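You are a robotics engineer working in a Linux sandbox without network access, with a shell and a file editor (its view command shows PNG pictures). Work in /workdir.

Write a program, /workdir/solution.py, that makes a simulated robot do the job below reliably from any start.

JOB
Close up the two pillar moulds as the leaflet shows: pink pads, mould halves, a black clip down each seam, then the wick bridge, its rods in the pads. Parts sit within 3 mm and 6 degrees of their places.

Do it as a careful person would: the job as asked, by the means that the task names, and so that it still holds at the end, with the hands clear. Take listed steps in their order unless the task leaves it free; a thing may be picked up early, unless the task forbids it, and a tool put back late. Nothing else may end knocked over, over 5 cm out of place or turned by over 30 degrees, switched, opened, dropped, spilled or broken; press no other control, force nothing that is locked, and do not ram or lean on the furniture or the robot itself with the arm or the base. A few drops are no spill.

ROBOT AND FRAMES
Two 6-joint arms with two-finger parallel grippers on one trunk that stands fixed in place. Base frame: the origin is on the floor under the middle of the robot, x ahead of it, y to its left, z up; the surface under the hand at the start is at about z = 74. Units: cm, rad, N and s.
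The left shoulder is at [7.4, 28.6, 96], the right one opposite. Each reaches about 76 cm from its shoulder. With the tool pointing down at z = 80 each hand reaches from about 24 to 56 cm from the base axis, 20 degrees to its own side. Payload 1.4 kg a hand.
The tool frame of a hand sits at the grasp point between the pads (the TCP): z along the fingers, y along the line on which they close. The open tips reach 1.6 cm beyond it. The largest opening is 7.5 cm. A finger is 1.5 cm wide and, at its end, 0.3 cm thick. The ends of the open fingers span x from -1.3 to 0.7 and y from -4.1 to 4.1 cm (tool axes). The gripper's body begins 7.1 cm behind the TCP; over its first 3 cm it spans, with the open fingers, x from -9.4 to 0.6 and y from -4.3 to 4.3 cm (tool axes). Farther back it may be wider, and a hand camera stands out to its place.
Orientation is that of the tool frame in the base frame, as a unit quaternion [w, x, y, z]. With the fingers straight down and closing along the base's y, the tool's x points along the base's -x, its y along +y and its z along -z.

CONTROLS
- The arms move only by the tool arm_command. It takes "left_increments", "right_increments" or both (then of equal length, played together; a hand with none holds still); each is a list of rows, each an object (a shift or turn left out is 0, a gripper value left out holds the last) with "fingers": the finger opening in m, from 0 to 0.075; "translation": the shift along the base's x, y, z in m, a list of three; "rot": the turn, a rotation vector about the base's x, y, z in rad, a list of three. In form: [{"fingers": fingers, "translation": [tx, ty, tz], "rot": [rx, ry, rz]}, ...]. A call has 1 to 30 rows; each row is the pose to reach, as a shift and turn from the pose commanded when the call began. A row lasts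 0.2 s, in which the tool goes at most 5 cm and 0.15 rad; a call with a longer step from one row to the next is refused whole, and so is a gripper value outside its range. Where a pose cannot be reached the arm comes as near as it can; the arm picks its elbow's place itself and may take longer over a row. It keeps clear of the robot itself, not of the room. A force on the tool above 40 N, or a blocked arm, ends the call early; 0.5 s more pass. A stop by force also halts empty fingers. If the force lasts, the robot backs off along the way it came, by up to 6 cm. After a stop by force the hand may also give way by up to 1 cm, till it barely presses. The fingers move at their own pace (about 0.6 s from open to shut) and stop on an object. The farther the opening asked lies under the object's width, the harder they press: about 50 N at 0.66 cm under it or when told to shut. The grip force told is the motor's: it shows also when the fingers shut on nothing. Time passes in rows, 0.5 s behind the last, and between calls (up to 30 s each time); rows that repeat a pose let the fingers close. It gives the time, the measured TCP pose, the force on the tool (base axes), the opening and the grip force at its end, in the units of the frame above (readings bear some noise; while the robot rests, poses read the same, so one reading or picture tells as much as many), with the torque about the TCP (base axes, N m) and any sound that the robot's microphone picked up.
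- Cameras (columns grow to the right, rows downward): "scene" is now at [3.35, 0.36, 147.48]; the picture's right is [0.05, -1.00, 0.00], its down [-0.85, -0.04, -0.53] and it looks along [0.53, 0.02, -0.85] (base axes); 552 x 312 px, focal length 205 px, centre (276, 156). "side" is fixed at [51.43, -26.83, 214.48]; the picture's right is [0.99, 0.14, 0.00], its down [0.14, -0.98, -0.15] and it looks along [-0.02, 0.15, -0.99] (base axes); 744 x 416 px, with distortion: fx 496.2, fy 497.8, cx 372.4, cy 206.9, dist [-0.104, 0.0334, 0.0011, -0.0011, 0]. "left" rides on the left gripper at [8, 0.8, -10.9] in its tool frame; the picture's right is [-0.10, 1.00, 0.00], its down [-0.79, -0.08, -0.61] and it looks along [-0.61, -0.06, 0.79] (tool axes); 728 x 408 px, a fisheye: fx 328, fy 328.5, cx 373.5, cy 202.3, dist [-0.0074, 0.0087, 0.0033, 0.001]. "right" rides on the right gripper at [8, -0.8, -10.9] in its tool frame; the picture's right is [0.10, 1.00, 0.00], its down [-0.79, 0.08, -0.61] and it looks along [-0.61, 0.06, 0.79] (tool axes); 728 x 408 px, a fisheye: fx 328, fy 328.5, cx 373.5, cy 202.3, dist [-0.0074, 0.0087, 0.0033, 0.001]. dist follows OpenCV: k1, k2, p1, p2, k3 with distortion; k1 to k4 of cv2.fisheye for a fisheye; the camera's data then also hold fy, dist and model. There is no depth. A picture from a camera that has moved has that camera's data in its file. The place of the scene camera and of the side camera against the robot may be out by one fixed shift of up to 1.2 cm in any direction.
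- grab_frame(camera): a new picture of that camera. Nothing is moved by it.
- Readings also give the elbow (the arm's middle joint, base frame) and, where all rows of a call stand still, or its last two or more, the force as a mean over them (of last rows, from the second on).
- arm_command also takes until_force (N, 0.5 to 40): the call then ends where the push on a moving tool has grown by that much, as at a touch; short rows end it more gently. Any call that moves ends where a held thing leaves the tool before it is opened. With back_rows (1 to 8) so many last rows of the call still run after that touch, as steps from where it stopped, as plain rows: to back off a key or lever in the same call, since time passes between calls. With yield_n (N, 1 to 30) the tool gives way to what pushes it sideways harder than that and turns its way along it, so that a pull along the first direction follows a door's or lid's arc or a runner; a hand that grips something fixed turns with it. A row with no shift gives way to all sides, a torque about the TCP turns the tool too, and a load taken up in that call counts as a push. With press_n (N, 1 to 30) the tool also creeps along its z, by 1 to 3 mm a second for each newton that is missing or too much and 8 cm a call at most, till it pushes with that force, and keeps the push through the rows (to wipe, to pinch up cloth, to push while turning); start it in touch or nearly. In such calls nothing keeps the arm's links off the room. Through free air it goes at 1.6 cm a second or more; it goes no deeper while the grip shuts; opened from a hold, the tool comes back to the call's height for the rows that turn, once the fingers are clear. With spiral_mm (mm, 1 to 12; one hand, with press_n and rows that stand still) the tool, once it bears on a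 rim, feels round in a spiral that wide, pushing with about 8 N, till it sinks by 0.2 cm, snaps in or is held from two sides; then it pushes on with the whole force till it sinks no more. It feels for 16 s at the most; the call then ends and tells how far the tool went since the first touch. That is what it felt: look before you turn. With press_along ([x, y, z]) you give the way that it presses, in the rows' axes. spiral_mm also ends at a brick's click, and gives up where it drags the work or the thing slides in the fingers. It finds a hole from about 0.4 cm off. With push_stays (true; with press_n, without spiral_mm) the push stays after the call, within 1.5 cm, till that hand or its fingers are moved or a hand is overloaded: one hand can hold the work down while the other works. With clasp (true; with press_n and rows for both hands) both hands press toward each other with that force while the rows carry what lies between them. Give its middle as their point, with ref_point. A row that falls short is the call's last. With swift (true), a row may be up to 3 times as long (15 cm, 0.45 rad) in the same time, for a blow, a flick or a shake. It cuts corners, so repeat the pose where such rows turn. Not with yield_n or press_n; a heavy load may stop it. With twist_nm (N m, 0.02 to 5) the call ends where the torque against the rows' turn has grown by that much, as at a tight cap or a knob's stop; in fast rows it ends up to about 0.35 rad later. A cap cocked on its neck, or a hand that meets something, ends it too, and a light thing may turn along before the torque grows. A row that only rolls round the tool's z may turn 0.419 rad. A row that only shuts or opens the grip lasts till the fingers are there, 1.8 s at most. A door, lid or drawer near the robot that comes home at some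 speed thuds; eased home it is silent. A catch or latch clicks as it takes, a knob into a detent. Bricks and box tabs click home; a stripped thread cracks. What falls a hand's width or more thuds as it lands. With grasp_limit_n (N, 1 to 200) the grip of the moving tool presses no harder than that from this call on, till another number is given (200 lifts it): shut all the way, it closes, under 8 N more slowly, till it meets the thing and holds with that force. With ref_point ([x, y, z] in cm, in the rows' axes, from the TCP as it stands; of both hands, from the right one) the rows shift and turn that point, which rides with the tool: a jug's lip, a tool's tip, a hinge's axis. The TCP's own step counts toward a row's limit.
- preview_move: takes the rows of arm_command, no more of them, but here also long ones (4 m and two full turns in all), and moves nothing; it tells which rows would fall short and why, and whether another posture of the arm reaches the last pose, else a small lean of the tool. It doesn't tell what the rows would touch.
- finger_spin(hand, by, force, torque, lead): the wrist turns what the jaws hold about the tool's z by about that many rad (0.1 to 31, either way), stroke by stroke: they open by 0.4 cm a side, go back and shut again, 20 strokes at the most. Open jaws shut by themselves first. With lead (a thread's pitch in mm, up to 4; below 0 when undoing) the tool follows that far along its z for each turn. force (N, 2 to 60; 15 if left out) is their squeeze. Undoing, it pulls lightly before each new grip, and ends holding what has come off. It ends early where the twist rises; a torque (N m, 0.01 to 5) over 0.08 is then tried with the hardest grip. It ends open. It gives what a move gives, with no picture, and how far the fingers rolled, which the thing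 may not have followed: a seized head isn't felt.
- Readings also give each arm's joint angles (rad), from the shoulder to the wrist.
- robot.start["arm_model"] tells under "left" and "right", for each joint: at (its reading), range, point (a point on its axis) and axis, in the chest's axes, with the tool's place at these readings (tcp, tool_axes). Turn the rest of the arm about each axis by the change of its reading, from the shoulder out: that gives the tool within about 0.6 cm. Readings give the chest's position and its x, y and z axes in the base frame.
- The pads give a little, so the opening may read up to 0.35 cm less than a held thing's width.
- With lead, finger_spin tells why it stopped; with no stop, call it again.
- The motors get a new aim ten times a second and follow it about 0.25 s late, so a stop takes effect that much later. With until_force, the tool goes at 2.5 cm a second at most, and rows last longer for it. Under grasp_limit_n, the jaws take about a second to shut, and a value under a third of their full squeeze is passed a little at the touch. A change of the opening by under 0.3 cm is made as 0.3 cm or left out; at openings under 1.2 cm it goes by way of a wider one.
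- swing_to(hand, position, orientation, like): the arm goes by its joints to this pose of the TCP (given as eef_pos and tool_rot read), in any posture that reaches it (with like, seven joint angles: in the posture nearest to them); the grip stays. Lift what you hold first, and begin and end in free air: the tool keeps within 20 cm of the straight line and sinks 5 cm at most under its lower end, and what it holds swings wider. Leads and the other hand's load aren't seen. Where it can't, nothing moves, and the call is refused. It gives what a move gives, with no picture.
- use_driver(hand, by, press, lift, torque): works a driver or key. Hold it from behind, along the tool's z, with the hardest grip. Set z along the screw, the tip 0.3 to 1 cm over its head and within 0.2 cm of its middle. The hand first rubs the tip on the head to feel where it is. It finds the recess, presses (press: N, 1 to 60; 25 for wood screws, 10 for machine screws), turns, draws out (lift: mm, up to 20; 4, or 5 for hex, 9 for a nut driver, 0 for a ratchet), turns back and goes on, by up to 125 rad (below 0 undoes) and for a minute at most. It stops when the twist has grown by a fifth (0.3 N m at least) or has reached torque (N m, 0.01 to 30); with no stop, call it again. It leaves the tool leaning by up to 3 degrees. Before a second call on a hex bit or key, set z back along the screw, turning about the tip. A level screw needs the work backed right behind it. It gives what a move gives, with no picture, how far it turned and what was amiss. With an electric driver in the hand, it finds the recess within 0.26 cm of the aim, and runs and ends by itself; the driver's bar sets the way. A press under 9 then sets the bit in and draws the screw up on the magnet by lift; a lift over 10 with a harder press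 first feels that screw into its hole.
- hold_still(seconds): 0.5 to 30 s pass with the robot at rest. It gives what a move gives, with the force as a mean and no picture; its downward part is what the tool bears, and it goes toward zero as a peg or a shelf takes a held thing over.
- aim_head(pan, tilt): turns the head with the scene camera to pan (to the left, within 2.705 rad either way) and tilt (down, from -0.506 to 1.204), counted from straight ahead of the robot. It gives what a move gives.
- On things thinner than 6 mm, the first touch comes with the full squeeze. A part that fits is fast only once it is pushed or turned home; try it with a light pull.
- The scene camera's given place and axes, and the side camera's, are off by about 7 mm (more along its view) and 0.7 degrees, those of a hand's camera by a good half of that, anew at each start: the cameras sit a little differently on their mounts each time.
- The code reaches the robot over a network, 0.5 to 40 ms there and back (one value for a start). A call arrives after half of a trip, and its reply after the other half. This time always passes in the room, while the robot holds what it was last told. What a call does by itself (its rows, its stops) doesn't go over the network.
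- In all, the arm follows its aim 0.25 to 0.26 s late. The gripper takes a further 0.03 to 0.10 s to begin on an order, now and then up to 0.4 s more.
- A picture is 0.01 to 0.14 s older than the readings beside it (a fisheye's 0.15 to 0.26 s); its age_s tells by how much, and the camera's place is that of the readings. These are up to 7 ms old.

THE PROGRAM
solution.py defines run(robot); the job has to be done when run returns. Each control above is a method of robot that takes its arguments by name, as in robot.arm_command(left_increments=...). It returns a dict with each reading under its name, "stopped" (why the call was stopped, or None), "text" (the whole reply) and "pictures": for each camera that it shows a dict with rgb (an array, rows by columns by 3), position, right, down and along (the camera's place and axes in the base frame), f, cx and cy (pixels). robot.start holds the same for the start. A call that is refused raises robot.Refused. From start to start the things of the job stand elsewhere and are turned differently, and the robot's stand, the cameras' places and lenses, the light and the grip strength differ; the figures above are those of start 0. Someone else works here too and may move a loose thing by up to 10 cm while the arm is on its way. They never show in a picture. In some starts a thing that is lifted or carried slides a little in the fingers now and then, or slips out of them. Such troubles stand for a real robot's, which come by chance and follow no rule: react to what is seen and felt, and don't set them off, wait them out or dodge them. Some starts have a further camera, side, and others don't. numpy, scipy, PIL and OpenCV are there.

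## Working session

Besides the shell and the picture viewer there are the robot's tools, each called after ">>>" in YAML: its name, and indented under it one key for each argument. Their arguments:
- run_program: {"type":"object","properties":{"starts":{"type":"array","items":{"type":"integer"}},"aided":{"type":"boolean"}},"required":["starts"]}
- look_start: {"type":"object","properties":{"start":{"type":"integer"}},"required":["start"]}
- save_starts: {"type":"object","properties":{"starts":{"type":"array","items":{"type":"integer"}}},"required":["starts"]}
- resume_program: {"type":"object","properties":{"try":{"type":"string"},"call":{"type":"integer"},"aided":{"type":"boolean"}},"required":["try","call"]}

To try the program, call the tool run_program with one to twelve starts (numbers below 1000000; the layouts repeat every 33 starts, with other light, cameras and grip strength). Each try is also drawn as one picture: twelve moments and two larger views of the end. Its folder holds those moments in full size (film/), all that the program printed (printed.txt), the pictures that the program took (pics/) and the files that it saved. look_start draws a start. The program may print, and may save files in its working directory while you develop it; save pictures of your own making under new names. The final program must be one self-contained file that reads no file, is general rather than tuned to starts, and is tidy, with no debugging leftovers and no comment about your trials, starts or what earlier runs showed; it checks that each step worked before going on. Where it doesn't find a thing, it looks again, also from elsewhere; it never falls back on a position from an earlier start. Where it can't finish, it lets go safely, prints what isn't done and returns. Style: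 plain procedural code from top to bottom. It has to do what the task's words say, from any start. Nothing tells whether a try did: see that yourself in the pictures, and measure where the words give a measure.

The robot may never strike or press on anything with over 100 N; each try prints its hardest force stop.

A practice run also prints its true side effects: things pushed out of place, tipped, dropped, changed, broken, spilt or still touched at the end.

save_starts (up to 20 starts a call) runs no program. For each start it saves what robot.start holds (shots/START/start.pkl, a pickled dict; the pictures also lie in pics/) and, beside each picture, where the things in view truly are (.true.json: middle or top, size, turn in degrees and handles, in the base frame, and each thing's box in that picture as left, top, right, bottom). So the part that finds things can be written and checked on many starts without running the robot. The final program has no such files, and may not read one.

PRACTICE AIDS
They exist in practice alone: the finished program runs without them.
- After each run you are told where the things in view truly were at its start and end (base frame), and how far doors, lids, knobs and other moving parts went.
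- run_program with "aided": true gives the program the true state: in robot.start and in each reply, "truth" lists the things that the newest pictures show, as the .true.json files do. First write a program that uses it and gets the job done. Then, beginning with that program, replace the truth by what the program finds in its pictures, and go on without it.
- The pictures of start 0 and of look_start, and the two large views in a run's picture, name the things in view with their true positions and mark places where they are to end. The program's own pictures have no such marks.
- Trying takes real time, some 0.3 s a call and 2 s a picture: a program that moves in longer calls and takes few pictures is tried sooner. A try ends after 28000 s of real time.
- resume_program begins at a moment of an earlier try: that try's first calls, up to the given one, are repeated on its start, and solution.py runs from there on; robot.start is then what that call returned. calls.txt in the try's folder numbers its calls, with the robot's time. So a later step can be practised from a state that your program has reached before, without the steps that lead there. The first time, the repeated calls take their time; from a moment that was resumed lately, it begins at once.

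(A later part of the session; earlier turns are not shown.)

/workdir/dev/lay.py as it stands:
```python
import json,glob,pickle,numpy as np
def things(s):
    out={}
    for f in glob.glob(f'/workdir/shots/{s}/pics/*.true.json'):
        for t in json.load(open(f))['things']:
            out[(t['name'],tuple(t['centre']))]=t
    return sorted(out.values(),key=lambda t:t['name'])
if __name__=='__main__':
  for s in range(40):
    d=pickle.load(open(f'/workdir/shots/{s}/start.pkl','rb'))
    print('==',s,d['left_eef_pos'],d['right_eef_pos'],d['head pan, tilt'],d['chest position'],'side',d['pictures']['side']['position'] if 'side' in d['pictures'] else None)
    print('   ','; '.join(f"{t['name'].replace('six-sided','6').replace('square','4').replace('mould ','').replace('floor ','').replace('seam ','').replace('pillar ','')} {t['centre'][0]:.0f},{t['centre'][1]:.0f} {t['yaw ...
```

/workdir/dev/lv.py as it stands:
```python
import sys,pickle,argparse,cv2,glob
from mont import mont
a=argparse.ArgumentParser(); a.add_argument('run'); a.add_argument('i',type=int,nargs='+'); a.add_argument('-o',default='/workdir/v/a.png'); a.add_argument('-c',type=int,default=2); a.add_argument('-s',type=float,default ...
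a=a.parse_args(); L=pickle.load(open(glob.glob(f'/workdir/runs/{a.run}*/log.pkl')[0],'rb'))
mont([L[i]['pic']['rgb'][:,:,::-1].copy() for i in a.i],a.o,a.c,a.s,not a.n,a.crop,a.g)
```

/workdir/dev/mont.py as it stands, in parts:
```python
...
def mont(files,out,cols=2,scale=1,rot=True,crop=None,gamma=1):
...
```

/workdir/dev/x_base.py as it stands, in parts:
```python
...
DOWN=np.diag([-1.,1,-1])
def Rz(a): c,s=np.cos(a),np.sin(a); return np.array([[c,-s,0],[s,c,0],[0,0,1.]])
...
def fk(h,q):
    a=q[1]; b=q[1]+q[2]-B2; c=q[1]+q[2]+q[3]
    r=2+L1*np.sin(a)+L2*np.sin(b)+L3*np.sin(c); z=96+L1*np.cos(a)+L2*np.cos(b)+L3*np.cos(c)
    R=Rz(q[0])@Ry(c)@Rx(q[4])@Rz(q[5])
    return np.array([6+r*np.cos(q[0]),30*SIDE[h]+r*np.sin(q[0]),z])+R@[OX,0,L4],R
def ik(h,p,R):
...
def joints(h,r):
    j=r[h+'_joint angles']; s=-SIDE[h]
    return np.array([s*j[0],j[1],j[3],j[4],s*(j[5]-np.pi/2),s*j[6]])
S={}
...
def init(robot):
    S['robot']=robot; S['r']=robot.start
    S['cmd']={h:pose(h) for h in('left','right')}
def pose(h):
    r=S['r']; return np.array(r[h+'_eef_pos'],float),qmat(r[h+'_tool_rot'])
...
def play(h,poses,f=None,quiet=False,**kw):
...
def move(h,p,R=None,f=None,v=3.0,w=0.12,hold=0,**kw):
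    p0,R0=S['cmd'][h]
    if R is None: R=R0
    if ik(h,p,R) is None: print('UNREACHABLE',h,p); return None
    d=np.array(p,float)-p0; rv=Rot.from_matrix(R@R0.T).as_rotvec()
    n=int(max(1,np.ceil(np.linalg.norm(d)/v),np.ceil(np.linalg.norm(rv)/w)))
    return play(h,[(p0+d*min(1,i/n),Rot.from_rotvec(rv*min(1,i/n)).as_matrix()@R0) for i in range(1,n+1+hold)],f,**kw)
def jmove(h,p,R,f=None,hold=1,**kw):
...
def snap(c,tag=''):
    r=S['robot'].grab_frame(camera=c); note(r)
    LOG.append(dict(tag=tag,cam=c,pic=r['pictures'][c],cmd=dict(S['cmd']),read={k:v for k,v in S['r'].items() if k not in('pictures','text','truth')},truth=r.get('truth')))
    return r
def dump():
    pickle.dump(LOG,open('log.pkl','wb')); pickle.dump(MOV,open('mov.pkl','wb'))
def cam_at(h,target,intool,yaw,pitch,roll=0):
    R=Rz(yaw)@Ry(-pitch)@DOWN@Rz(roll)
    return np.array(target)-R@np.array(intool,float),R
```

View /workdir/v/b.png

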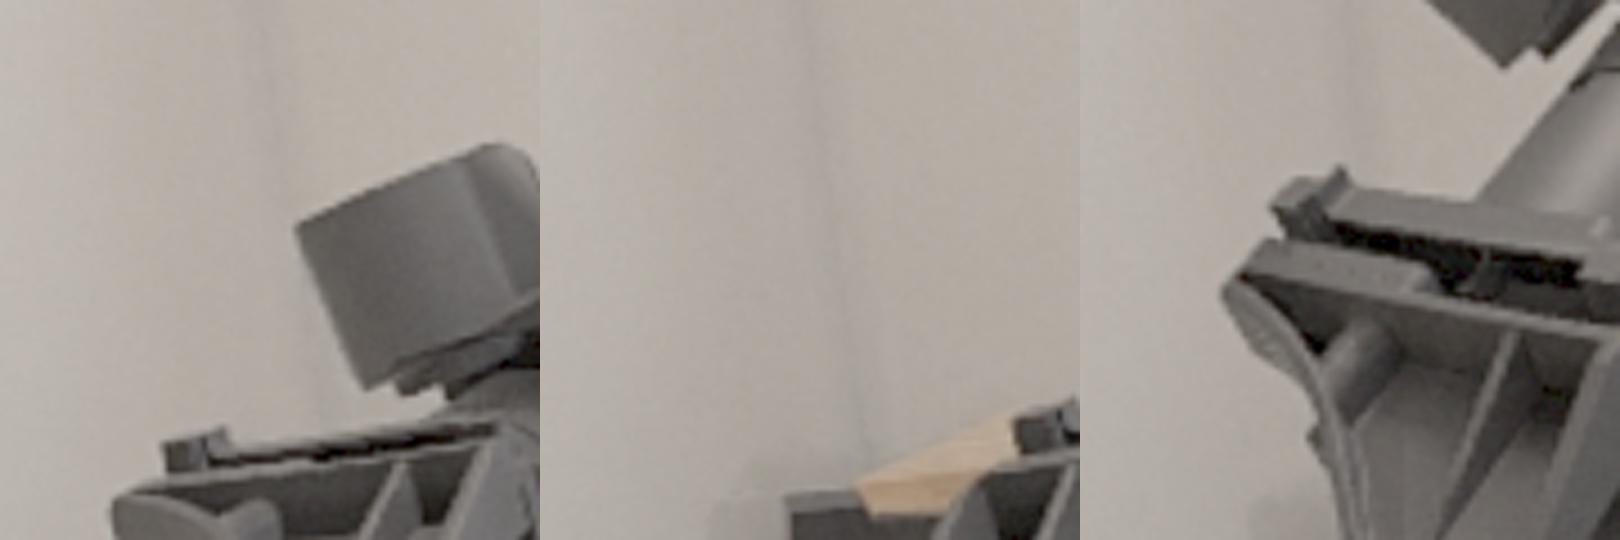

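View /workdir/v/a.png

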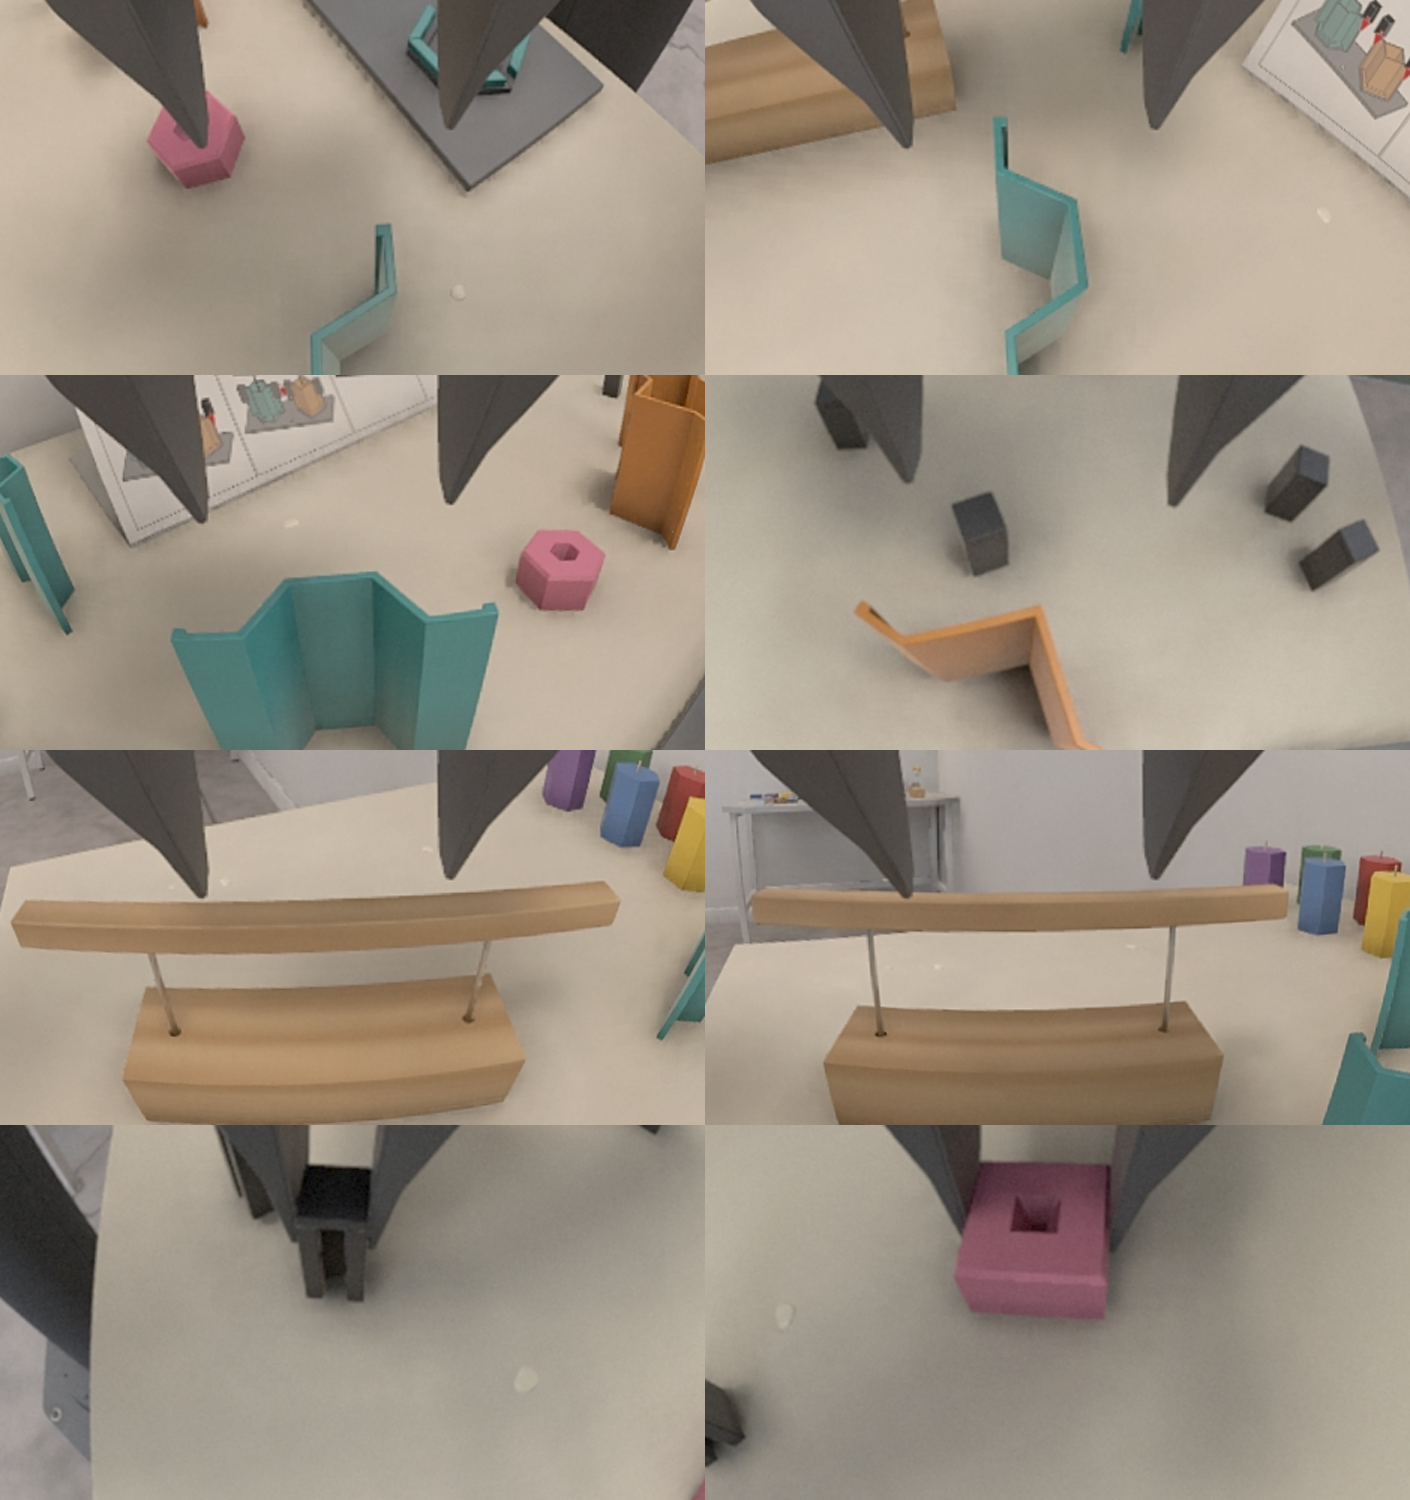

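```bash
cd /workdir; python3 dev/lv.py 005 29 31  --crop 340 0 440 50 -s 7 -c 2 -g 0.5 -o v/b.png; python3 dev/lv.py 005 27 29 33 37 -s 0.9 -g 0.6
```

```text
(no output)
```

View /workdir/v/b.png

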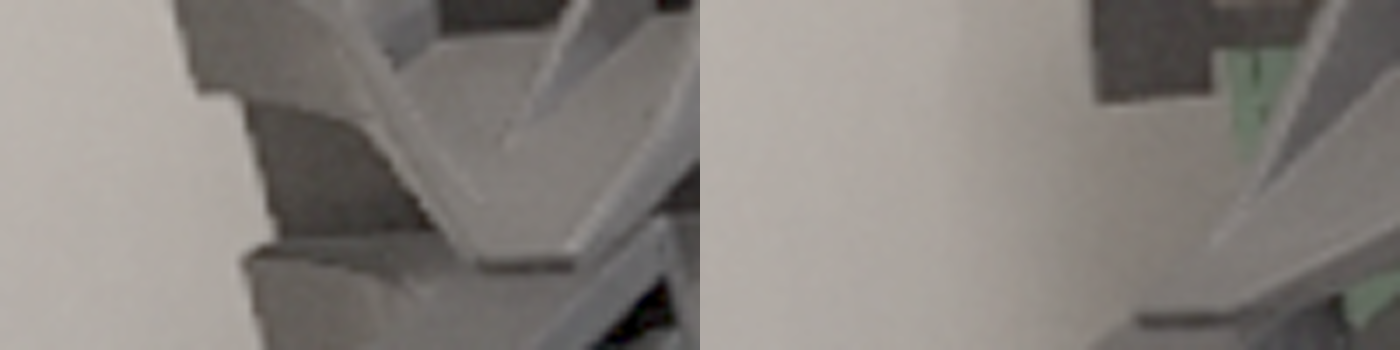

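View /workdir/v/a.png

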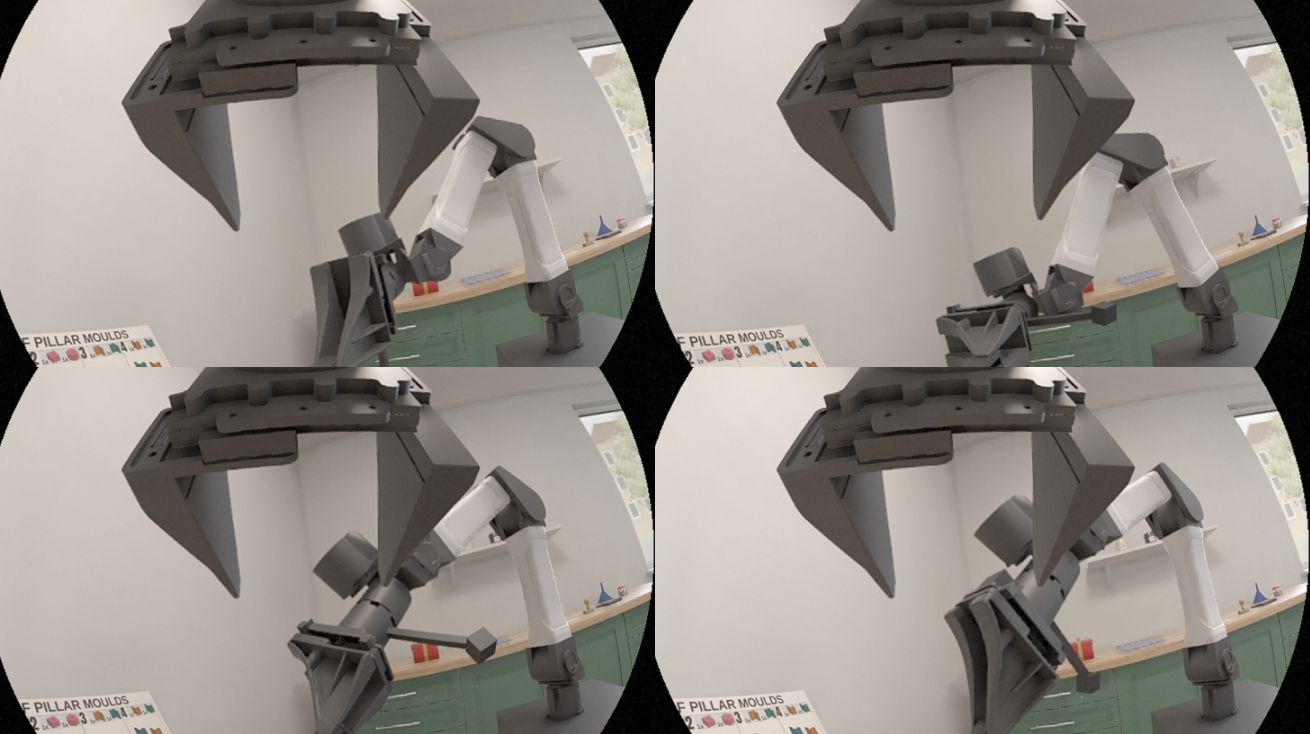

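```bash
cd /workdir; cat > dev/t.py <<'E'
exec(open('dev/x_base.py').read())
np.set_printoptions(suppress=True,linewidth=200)
M=pickle.load(open('runs/005_start0/mov.pkl','rb'))
for h in ['right']:
  last=None
  for m in M:
    if m['h']!=h: continue
    qc=ik(h,*m['cmd']); q=joints(h,m['read'])
    if last is not None: print(h[0],''.join('+' if d>0.004 else '-' if d<-0.004 else '0' for d in qc-last),np.round((qc-q)*1000).astype(int),np.round(q,1))
    last=qc
E
python3 dev/t.py; grep -n " 78.7 s" -A6 runs/005_start0/calls.txt
```

```text
r ++---- [ 2  5 -5 -2 -6 -6] [ 0.1  0.6  1.4  0.8 -0.4 -1. ]
r -+-+++ [-2  7 -6  5  4  6] [-0.   0.8  1.2  1.1 -0.   1.6]
r +-+-0- [ 2 -5  5 -5  0 -6] [ 0.1  0.3  2.   0.8  0.  -1.2]
r 0++-00 [ 2  9  0  0  0 -2] [ 0.1  0.5  2.1  0.6  0.  -1.2]
r 000000 [2 6 0 0 0 1] [ 0.1  0.5  2.1  0.6  0.  -1.2]
r 0--+00 [ 2 -7 -8  7  0  5] [ 0.1  0.2  1.8  1.1  0.  -1.2]
r +-+--+ [  4  -5  -4   0 -10   4] [ 0.4  0.   2.4 -0.7 -1.  -0.1]
r -+---+ [ -3   4  -5 -12  -3  12] [ 0.3  0.2  2.4 -0.9 -1.   1.4]
r +-+-+- [  1  -1   4 -12   0  -3] [ 0.5  0.   2.7 -1.  -0.9 -1.7]
r +--+++ [ 4 -7 -7  4  4  9] [ 0.5 -0.1  2.1  0.1 -0.3  1. ]
r +-+-+- [ 4 -5  2 -4  7 -7] [ 0.8 -0.2  2.2  0.1 -0.1 -1.2]
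r -+-+-+ [-1  3 -4  1 -2  5] [ 0.7 -0.1  2.   0.2 -0.2 -0.1]
r -+-++- [-4  4 -2  2  2 -6] [-0.1  0.2  1.8  1.1 -0.  -1.4]
r 0++-00 [-2  3  8 -7  0 -4] [-0.1  0.5  2.1  0.6  0.  -1.4]
r 000000 [-2  3  6 -7  0 -4] [-0.1  0.5  2.1  0.6  0.  -1.4]
r 0--+00 [ -2 -12   0  -2   0  -4] [-0.1  0.3  2.   0.9  0.  -1.4]
r -+-+0+ [-5  5 -5  8 -2  3] [-0.2  0.9  1.1  1.2  0.  -0.7]
r 0++-00 [-5  1 10 -6 -2  1] [-0.2  1.   1.2  0.9  0.  -0.7]
r 000000 [-4  4  3 -2 -3 -2] [-0.3  1.   1.2  0.9  0.  -0.7]
r 0--+00 [ -4 -14   4   0  -3  -2] [-0.3  0.9  1.   1.3  0.  -0.7]
r +-+--+ [  3  -6   6 -29 -10  13] [ 0.4  0.   2.4 -0.7 -1.  -0.1]
r -+---+ [-3 -1 -3 -6 -1  8] [ 0.3  0.3  2.4 -0.9 -1.   1.4]
r +-+-+- [  3  -6   0 -10   0  -5] [ 0.5  0.   2.7 -1.  -0.9 -1.7]
r +--+++ [ 2 -9 -7 -3 -2  6] [ 0.5 -0.1  2.1  0.1 -0.3  1. ]
r +-+-+- [ 4 -5 -3 -6  4 -8] [ 0.8 -0.2  2.2  0.1 -0.1 -1.2]
r -+-+-+ [-3  2 -7 -5 -6  7] [ 0.7 -0.1  2.   0.2 -0.2 -0.1]
55:55 78.7 s arm_command
56:56 78.7 s grab_frame
57-57 82.5 s arm_command
58-58 84.0 s arm_command
59-59 84.0 s grab_frame
60-60 85.5 s arm_command
61-61 85.6 s grab_frame
62-62 88.9 s arm_command
```

```bash
cd /workdir; cat > dev/x1.py <<'E'
def err(h):
    p,R=S['cmd'][h]; pm,Rm=pose(h)
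    return f"{np.round((pm-p)*10,1)} {np.round((ik(h,p,R)-joints(h,S['r']))*1000).astype(int)}"
def run(robot):
    init(robot)
    np.set_printoptions(suppress=True,linewidth=200)
    try:
        P=np.array([38,0,101.])
        for pitch,yaw,roll,dz,ly,lp in [(1.5,1.35,1.57,4,-1.2,1.2),(1.5,1.35,1.57,4,-1.7,1.3),(1.5,1.35,0,4,-1.7,1.7)]:
            jmove('right',*cam_at('right',P,[0,0,dz],yaw,pitch,roll),quiet=True)
            jmove('left',*cam_at('left',P,[3,0,-0.5],ly,lp),quiet=True,hold=2); snap('left')
        jmove('left',*cam_at('left',P,[3,0,14],-1.2,1.2),quiet=True)
        h='right'
        for T,yaw in [([42,-8,88],0.4),([42,-30,87],1.2)]:
            R=Rz(yaw)@DOWN; T=np.array(T,float)
            jmove(h,T+[0,0,3],R,quiet=True); move(h,T,R,quiet=True); print('arrive',err(h))
            for k in range(2):
                play(h,[(T,R)]*5,quiet=True); print('hold',err(h))
            q=ik(h,T,R)
            for amp,seq in [(0.012,[1,-1,.8,-.7,.6,-.5,.4,-.3,0]),(0.008,[1,1,-.8,-.8,.6,.6,-.4,-.4,0])]:
                move(h,T+[0,1,3],R,quiet=True); move(h,T,R,quiet=True); print('arrive',err(h))
                play(h,[fk(h,q+amp*s*np.array([.7,1,-1,1,1,1])) for s in seq],quiet=True); print('dither',err(h))
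            move(h,T+[0,-1,3],R,quiet=True); move(h,T,R,quiet=True); print('arrive',err(h))
            for k in range(4):
                pm,Rm=pose(h); p,Rc=S['cmd'][h]
                play(h,[(p+(T-pm),R@Rm.T@Rc)]*2,quiet=True); pm,Rm=pose(h); print('corr',np.round((pm-T)*10,1),np.round((q-joints(h,S['r']))*1000).astype(int),'|',err(h))
            for k in range(6):
                p,Rc=S['cmd'][h]
                play(h,[(p+[0.1 if k<3 else -0.1,0.1 if k<3 else -0.1,0],Rc)],quiet=True); pm,Rm=pose(h); print('step',np.round((pm-T)*10,1),'|',err(h))
    finally:
        dump()
E
cat dev/x_base.py dev/x1.py > solution.py
```

```text
(no output)
```

>>> resume_program:
  try: "runs/005_start0"
  call: 56
  aided: true

```text
start 0: the program ran to its end; ended at 143 s after 53 calls; force stops 0; side effects: pm clip1 is still touched; picture: runs/006_start0/film.png
truly, at the start (base frame, cm): pillar mould base middle [34.8, -3.9, 75.2], turned -94.0 degrees; six-sided floor pad middle [50.8, -1.4, 75.2], turned -18.0 degrees; six-sided mould half middle [51.0, 13.5, 78.5], turned -123.0 degrees; six-sided mould half middle [70.0, 23.0, 78.5], turned -162.0 degrees; square floor pad middle [48.0, -43.8, 75.2], turned -21.0 degrees; square mould half middle [50.9, -11.7, 78.5], turned -39.0 degrees; square mould half middle [51.3, -21.0, 78.5], turned 156.0 degrees; seam clip middle [35.2, -27.4, 76.2], turned 19.0 degrees; seam clip middle [37.1, -31.6, 76.2], turned 72.0 degrees; seam clip middle [53.5, -27.4, 76.2], turned 117.0 degrees; seam clip middle [62.4, -33.7, 76.2], turned 99.0 degrees; wick bridge middle [47.2, 30.7, 79.7], turned -20.0 degrees; rod block middle [47.1, 30.6, 76.0], turned -20.0 degrees
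truly, at the end (base frame, cm): pillar mould base middle [34.8, -3.9, 75.2], turned -94.0 degrees; six-sided floor pad middle [50.8, -1.4, 75.2], turned -18.0 degrees; six-sided mould half middle [51.0, 13.5, 78.5], turned -123.0 degrees; six-sided mould half middle [70.0, 23.0, 78.5], turned -162.0 degrees; square floor pad middle [48.0, -43.8, 75.2], turned -21.0 degrees; square mould half middle [50.9, -11.7, 78.5], turned -39.0 degrees; square mould half middle [51.3, -21.0, 78.5], turned 156.0 degrees; seam clip middle [35.2, -27.4, 76.2], turned 19.0 degrees; seam clip middle [41.7, -29.9, 84.5], turned 69.0 degrees; seam clip middle [53.5, -27.4, 76.2], turned 117.0 degrees; seam clip middle [62.4, -33.7, 76.2], turned 99.0 degrees; wick bridge middle [47.2, 30.7, 79.7], turned -20.0 degrees; rod block middle [47.1, 30.6, 76.0], turned -20.0 degrees; yellow square pillar middle [84.0, -34.0, 77.6], turned -39.0 degrees; blue square pillar middle [84.0, -42.5, 77.6], turned -22.0 degrees
UNREACHABLE left [ 37.98591744  -0.1083879  104.03941668]
arrive [1.  1.1 4.1] [ -3  -9  31 -25  -3   2]
hold [0.8 1.  4.2] [ -1  -8  31 -25  -3   2]
hold [0.8 1.  4.1] [ -3  -8  31 -25  -3   2]
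arrive [-0.3  3.  -0.4] [ -8 -20  33 -23  -3  -5]
dither [0.8 1.4 3.4] [ -3  -6  26 -18  -5  -5]
arrive [-0.7  2.5  1. ] [ -6 -13  26 -20  -5 -10]
dither [0.5 1.2 1.2] [ -4  -9  21 -15  -9  -5]
arrive [2.5 0.3 8. ] [ -1   5  24 -18  -9   1]
corr [-0.2 -0.3 -1.9] [ 1 -2 -2  3 -2 -1] | [2.3 0.  6.1] [  0   5  20 -14 -11  -2]
corr [-0.7 -0.2 -1.8] [-1 -4  0 -1 -2 -1] | [ 1.6 -0.2  4.3] [ -2  -2  22 -18 -11  -1]
corr [ 0.3  0.5 -1.3] [ 1 -6  3 -1  2 -1] | [1.9 0.3 3. ] [ -2  -8  24 -18 -10  -2]
corr [ 0.1  0.4 -1.5] [ 1 -6  3 -1  0 -1] | [2.  0.7 1.5] [ -1 -12  26 -17  -9  -2]
step [-0.4  0.4 -0.8] | [ 0.5 -0.3  2.2] [ -2  -5  16 -15  -9  -2]
step [1.1 1.3 1. ] | [ 1.  -0.4  4. ] [ -2   2  15 -11  -9  -1]
step [3.  2.7 1. ] | [1.9 0.  4. ] [ -1   0  19 -13  -9   0]
step [2.7 2.4 0.6] | [2.6 0.7 3.6] [ -2  -7  29 -18  -9  -1]
step [ 0.1  0.8 -1.8] | [1.  0.1 1.2] [ -2 -12  27 -20  -9  -2]
step [-1.2 -0.2 -2.7] | [0.7 0.1 0.3] [ -3 -14  25 -20  -9  -2]
arrive [1.6 1.4 7. ] [-4 13  9 -9 -3 -9]
hold [1.3 1.5 6.6] [-4 13  9 -9 -3 -9]
hold [1.3 1.5 6.5] [-4 13  9 -9 -3 -9]
arrive [1.2 3.1 6.3] [ -8  15   5  -6  -3 -11]
dither [1.9 1.7 4.2] [-4  8  5 -2 -2 -4]
arrive [2.1 2.9 6.7] [-8 15  7 -4 -2 -9]
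dither [0.1 1.7 1.5] [-4  3  2 -1 -2 -9]
arrive [ 2.7 -0.5  6.5] [  3  10  14 -11  -2   0]
corr [-0.9  0.   0.2] [-1  3 -3  3 -2  0] | [ 1.8 -0.5  6.7] [ 1 14  9 -7 -2  0]
corr [-1.1 -0.1 -1.5] [-1 -1 -3  3 -2  0] | [ 0.7 -0.6  5.2] [ 0 12  6 -7 -5 -3]
corr [ 1.5  0.4 -1.6] [-1 -4  0  8 -2  2] | [ 2.2 -0.2  3.6] [ 0  7  6 -1 -5 -3]
corr [-2.1  0.1 -2.1] [-1 -6 -3 -2 -2  2] | [ 0.1 -0.1  1.5] [-2  1  2 -3 -7 -2]
step [-0.5  0.9 -0.8] | [ 0.7 -0.3  2.8] [-2  5  2 -2 -7 -2]
step [ 0.7  1.9 -0.2] | [ 0.9 -0.3  3.4] [-1  9  2 -2 -7 -1]
step [ 1.8  3.5 -0.4] | [1.  0.3 3.2] [-4  8  3 -2 -7 -2]
step [ 1.8  2.9 -0.2] | [2.  0.7 3.4] [-5  4  9 -4 -7 -3]
step [ 0.8  2.3 -0.7] | [2.  1.1 2.9] [-5  0 11 -6 -7 -6]
step [-0.8  1.3 -2.1] | [1.4 1.1 1.5] [-5 -4 10 -9 -7 -8]
```

```bash
cd /workdir; ls runs; python3 dev/lv.py 006 0 1 2 --crop 280 0 460 140 -s 3.2 -c 3 -g 0.45
```

```text
002_start1
004_start0
005_start0
006_start0
```

View /workdir/v/a.png

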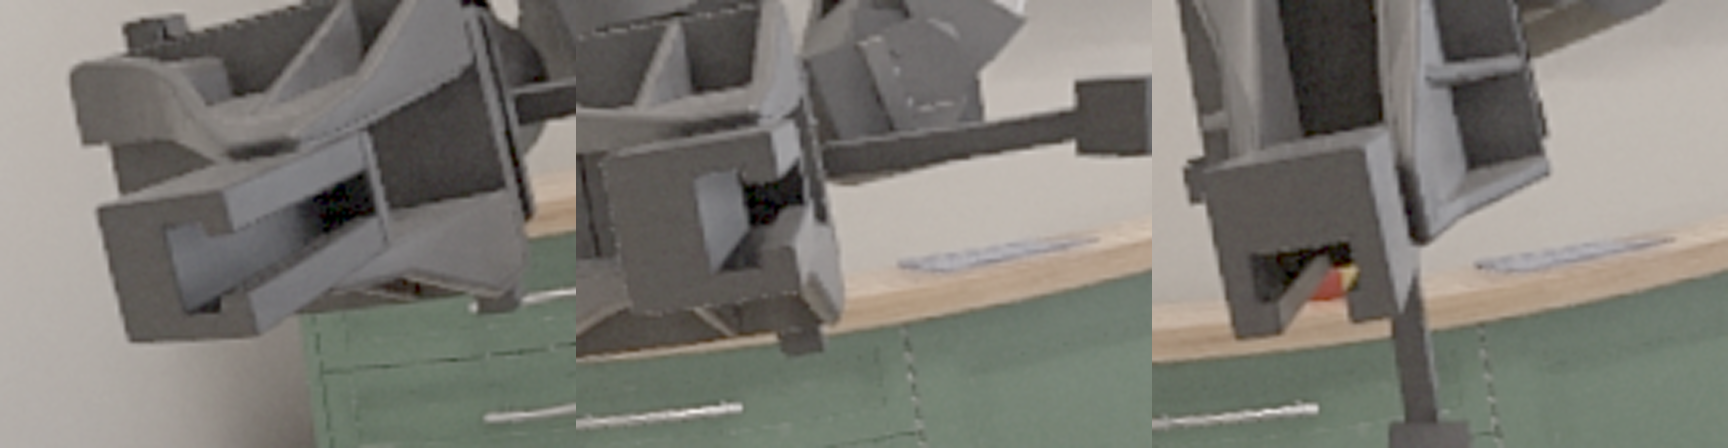

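```bash
cd /workdir
cat > dev/ba.py <<'E'
exec(open('/workdir/dev/x_base.py').read())
import cv2,sys,json
from scipy.optimize import least_squares
sys.path.insert(0,'/workdir/dev')
from lay import things
from mont import mont
np.set_printoptions(suppress=True,linewidth=200,precision=3)
P0=dict(t=1.0,ph=0.55,sx=6.5,a6=2.25,a4=2.02,w=0.24,fl=4.7,bl=0.3,bw=0.4,ft=0.24,H=9.0,
 ri6=2.6,ro6=3.1,ri4=2.4,ro4=2.9,rtop=0.15,rch=0.45,gap=0.4,pk6=2.25,pk4=2.05,
 p6=2.15,p4=1.95,pch=0.2,pcv=0.4,hole=0.6,pH=2.5,cx=1.0,cy=0.95,cH=4.4,slot=0.4,bh=1.5,bw2=0.8,top=2.4)
def ring(n,a,gap=0):
    ang=np.arange(n//2+1)*2*np.pi/n; P=a/np.cos(np.pi/n)*np.c_[np.cos(ang),np.sin(ang)]
    P[0]+=(P[1]-P[0])*gap/P[1,1]; P[-1]=P[0]*[-1,1]; return P
def at(P,z): return np.c_[P,np.full(len(P),z)]
def sweep(rails,caps=True):
    G=np.array(rails); Q=[]
    for j in range(len(G)):
        a,b=G[j],G[(j+1)%len(G)]
        Q+=[[a[i],a[i+1],b[i+1],b[i]] for i in range(G.shape[1]-1)]
    if caps: Q+=[G[[0,1,2,-1],0],G[[-1,2,1,0],-1]]
    return np.array(Q)
def wall(o,i,z0,z1,caps=True): return sweep([at(o,z0),at(o,z1),at(i,z1),at(i,z0)],caps)
def box(x0,x1,y0,y1,z0,z1): return wall([[x1,y0],[x1,y1]],[[x0,y0],[x0,y1]],z0,z1)
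def both(Q): return np.r_[Q,Q*[-1,-1,1]]
def models(p):
    g=type('o',(),p); M={}
    parts=[(box(-13.5,13.5,-5.5,5.5,0,g.t),'grey')]
    for n,x,c in((6,-g.sx,'teal'),(4,g.sx,'orange')):
        ri,ro,a,pk,pa=[p[k+str(n)] for k in('ri','ro','a','pk','p')]; z=g.t+g.ph
        parts.append((both(wall(ring(n,ro),ring(n,pk),g.t,z,False))+[x,0,0],'grey'))
        parts.append((both(sweep([at(ring(n,r,g.gap),zz) for r,zz in((ro,z),(ro,g.top),(ro-g.rtop,g.top),(ri,g.top-g.rch),(ri,z))]))+[x,0,0],c))
        o=ring(n,a+g.w,g.ft); i=ring(n,a)
        oe=np.array([[g.fl,g.bw],[g.fl-g.bl,g.bw],[g.fl-g.bl-.001,g.ft]]); ie=oe*[1,0]
        M['half%d'%n]=[(wall(np.r_[oe,o,oe[::-1]*[-1,1]],np.r_[ie,i,ie[::-1]*[-1,1]],0,g.H),c)]
        M['pad%d'%n]=[(both(sweep([at(ring(n,r),zz) for r,zz in((pa,0),(pa,g.pH-g.pcv),(pa-g.pch,g.pH),(g.hole,g.pH),(.2,0))],False)),'pink')]
    M['base']=parts
    o=np.array([[-g.cx,-g.cy],[g.cx,-g.cy],[g.cx,g.cy],[-g.cx,g.cy]]); i=np.array([[-g.cx,-g.slot],[0.1,-g.slot],[0.1,g.slot],[-g.cx,g.slot]])
    M['clip']=[(wall(o,i,0,g.cH-.2),'black'),(box(-g.cx,g.cx,-g.cy,g.cy,g.cH-.2,g.cH),'black')]
    M['bridge']=[(box(-12.4,12.4,-g.bw2,g.bw2,10.3-g.bh,10.3),'wood')]
    M['block']=[(box(-8.8,8.8,-2.8,2.8,0,4),'wood')]
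    return {k:(np.concatenate([q for q,c in v]),np.concatenate([[c]*len(q) for q,c in v])) for k,v in M.items()}
def normals(Q):
    n=np.cross(Q[:,2]-Q[:,0],Q[:,3]-Q[:,1]); return n/(np.linalg.norm(n,axis=1,keepdims=True)+1e-12)
def samples(Q,step=0.25):
    E={}; N=normals(Q)
    for qi,q in enumerate(Q):
        for k in range(4): E.setdefault(frozenset([tuple(np.round(q[k],3)+0),tuple(np.round(q[(k+1)%4],3)+0)]),[]).append((qi,k))
    out=[]
    for v in E.values():
        qi,k=v[0]; L=np.linalg.norm(Q[qi,k]-Q[qi,(k+1)%4])
        if L<0.3 or (len(v)>1 and N[qi]@N[v[1][0]]>0.97): continue
        n=max(1,int((L-.2)/step))
        out+=[(qi,k,v[-1][0],(0.1+(L-.2)*(i+.5)/n)/L) for i in range(n)]
    return np.array(out)
def spts(Q,s):
    qi,k=s[:,0].astype(int),s[:,1].astype(int); a,b=Q[qi,k],Q[qi,(k+1)%4]
    return a+(b-a)*s[:,3:4],(b-a)/np.linalg.norm(b-a,axis=1,keepdims=True)
def proj(pic,X):
    r=np.hypot(X[:,0],X[:,1])+1e-9; th=np.arctan2(r,X[:,2]); k=pic['dist']; t2=th*th
    d=th*(1+t2*(k[0]+t2*(k[1]+t2*(k[2]+t2*k[3]))))/r
    return np.c_[pic['cx']+pic['f']*X[:,0]*d,pic['cy']+pic['fy']*X[:,1]*d]
def cast(Q,D):
    N=normals(Q); d=(N*Q[:,0]).sum(1); idx=np.where(d<0)[0]; Q=Q[idx]
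    ok=np.ones((len(D),len(Q)),bool)
    for k in range(4): ok&=D@np.cross(Q[:,k],Q[:,(k+1)%4]).T<=0
    T=np.where(ok,d[idx]/np.minimum(D@N[idx].T,-1e-9),1e4); j=T.argmin(1); t=T[np.arange(len(D)),j]
    return np.where(t<1e4,idx[j],-1),t
KIND={'pillar mould base':'base','six-sided floor pad':'pad6','square floor pad':'pad4','six-sided mould half':'half6','square mould half':'half4','seam clip':'clip','wick bridge':'bridge','rod block':'block'}
def truepose(t):
    k=KIND[t['name']]; R=Rz(np.radians(t['yaw'])); c=np.array(t['centre']); c[2]=t['foot_top_z'][0]
    return k,R,c
E
cat > dev/t.py <<'E'
exec(open('/workdir/dev/ba.py').read())
L=pickle.load(open('runs/005_start0/log.pkl','rb'))
M=models(P0); SM={k:samples(v[0]) for k,v in M.items()}
ims=[]
for i in (1,13,20,16):
    pic=L[i]['pic']; C=np.array([pic['right'],pic['down'],pic['along']]); im=pic['rgb'][:,:,::-1].copy()
    for t in things(0):
        k,R,c=truepose(t)
        if 'half' in k: c=c-R@[0,t['size'][1]/2,0]
        X,_=spts(M[k][0],SM[k]); uv=proj(pic,(X@R.T+c-pic['position'])@C.T)
        for u in uv:
            if 0<=u[0]<727 and 0<=u[1]<407: im[int(u[1]+.5),int(u[0]+.5)]=(0,255,255)
    ims.append(im)
mont(ims,'v/a.png')
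E
python3 dev/t.py
```

```text
(no output)
```

View /workdir/v/a.png

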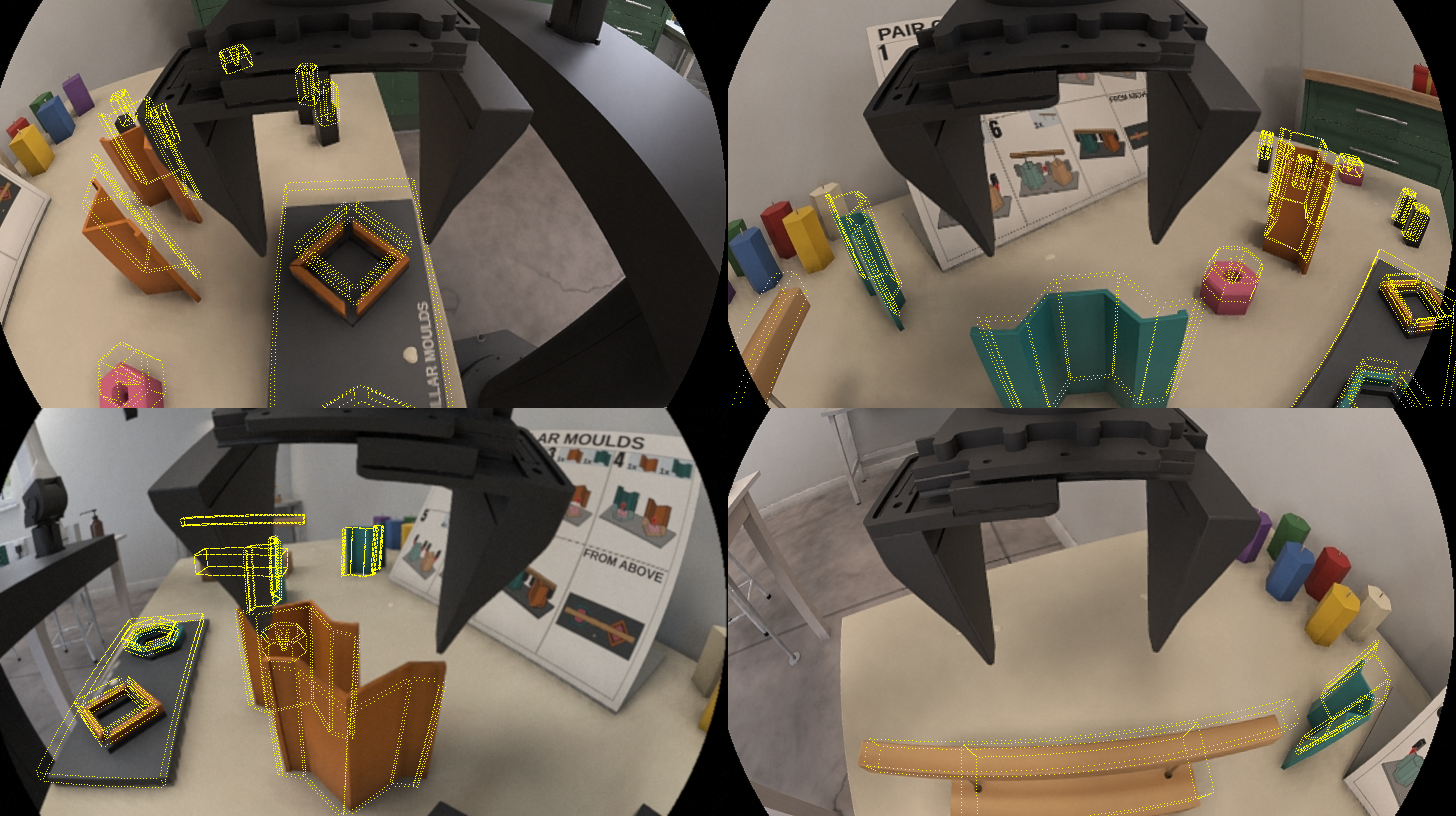

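```bash
cd /workdir; cat > dev/t.py <<'E'
exec(open('/workdir/dev/ba.py').read())
# colour scatter relative to the table colour
def projany(pic,X):
    if 'dist' in pic: return proj(pic,X)
    return np.c_[pic['cx']+pic['f']*X[:,0]/X[:,2],pic['cy']+pic['f']*X[:,1]/X[:,2]]
W=np.full((600,1200,3),255,np.uint8); refs=[]
rng=np.random.default_rng(0)
for s in range(40):
    d=pickle.load(open(f'shots/{s}/start.pkl','rb'))
    T=np.array([t['centre'][:2]+[74] for t in things(s) if t['name'] in KIND])
    for c in('left','right','scene'):
        pic=d['pictures'][c]; C=np.array([pic['right'],pic['down'],pic['along']])
        uv=projany(pic,(T-pic['position'])@C.T); m=np.zeros(pic['rgb'].shape[:2],np.uint8); cv2.fillConvexPoly(m,cv2.convexHull(uv.astype(np.int32)),1); m=cv2.dilate(m,np.ones((15,15)))
        px=cv2.GaussianBlur(pic['rgb'].astype(np.float32),(0,0),0.7)[m>0]; l=px.sum(1)
        ref=np.median(px[l>np.percentile(l,70)],0); refs.append(ref)
        px=px[rng.choice(len(px),min(len(px),3000))]
        f=np.log((px+4)/(ref+4)); a=f[:,0]-f[:,1]; b=f[:,1]-f[:,2]; l=f.max(1)
        for aa,bb,ll,p in zip(a,b,l,px):
            W[int(np.clip(400-bb*300,0,599)),int(np.clip(300+aa*200,0,599))]=p[::-1]
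            W[int(np.clip(50-ll*200,0,599)),int(np.clip(900+aa*200,600,1199))]=p[::-1]
for a in np.arange(-1.5,1.6,0.25):
    for x0 in(300,900): cv2.line(W,(int(x0+a*200),590),(int(x0+a*200),599),(0,0,0)); cv2.putText(W,f'{a:.2f}',(int(x0+a*200)-15,585),0,.35,(0,0,0))
for b in np.arange(-.5,1.3,.25): cv2.putText(W,f'{b:.2f} -',(0,int(400-b*300)+3),0,.35,(0,0,0))
for b in np.arange(-2.5,.1,.5): cv2.putText(W,f'{b:.2f} -',(600,int(50-b*200)+3),0,.35,(0,0,0))
cv2.imwrite('v/a.png',W); refs=np.array(refs); print(refs.min(0),refs.max(0),refs.mean(0),np.log(refs[:,:2]/refs[:,1:]).std(0),np.log(refs[:,:2]/refs[:,1:]).mean(0))
E
python3 dev/t.py
```

```text
[130.033 118.834  98.458] [220.095 203.252 183.798] [164.229 148.71  129.145] [0.031 0.03 ] [0.1   0.143]
```

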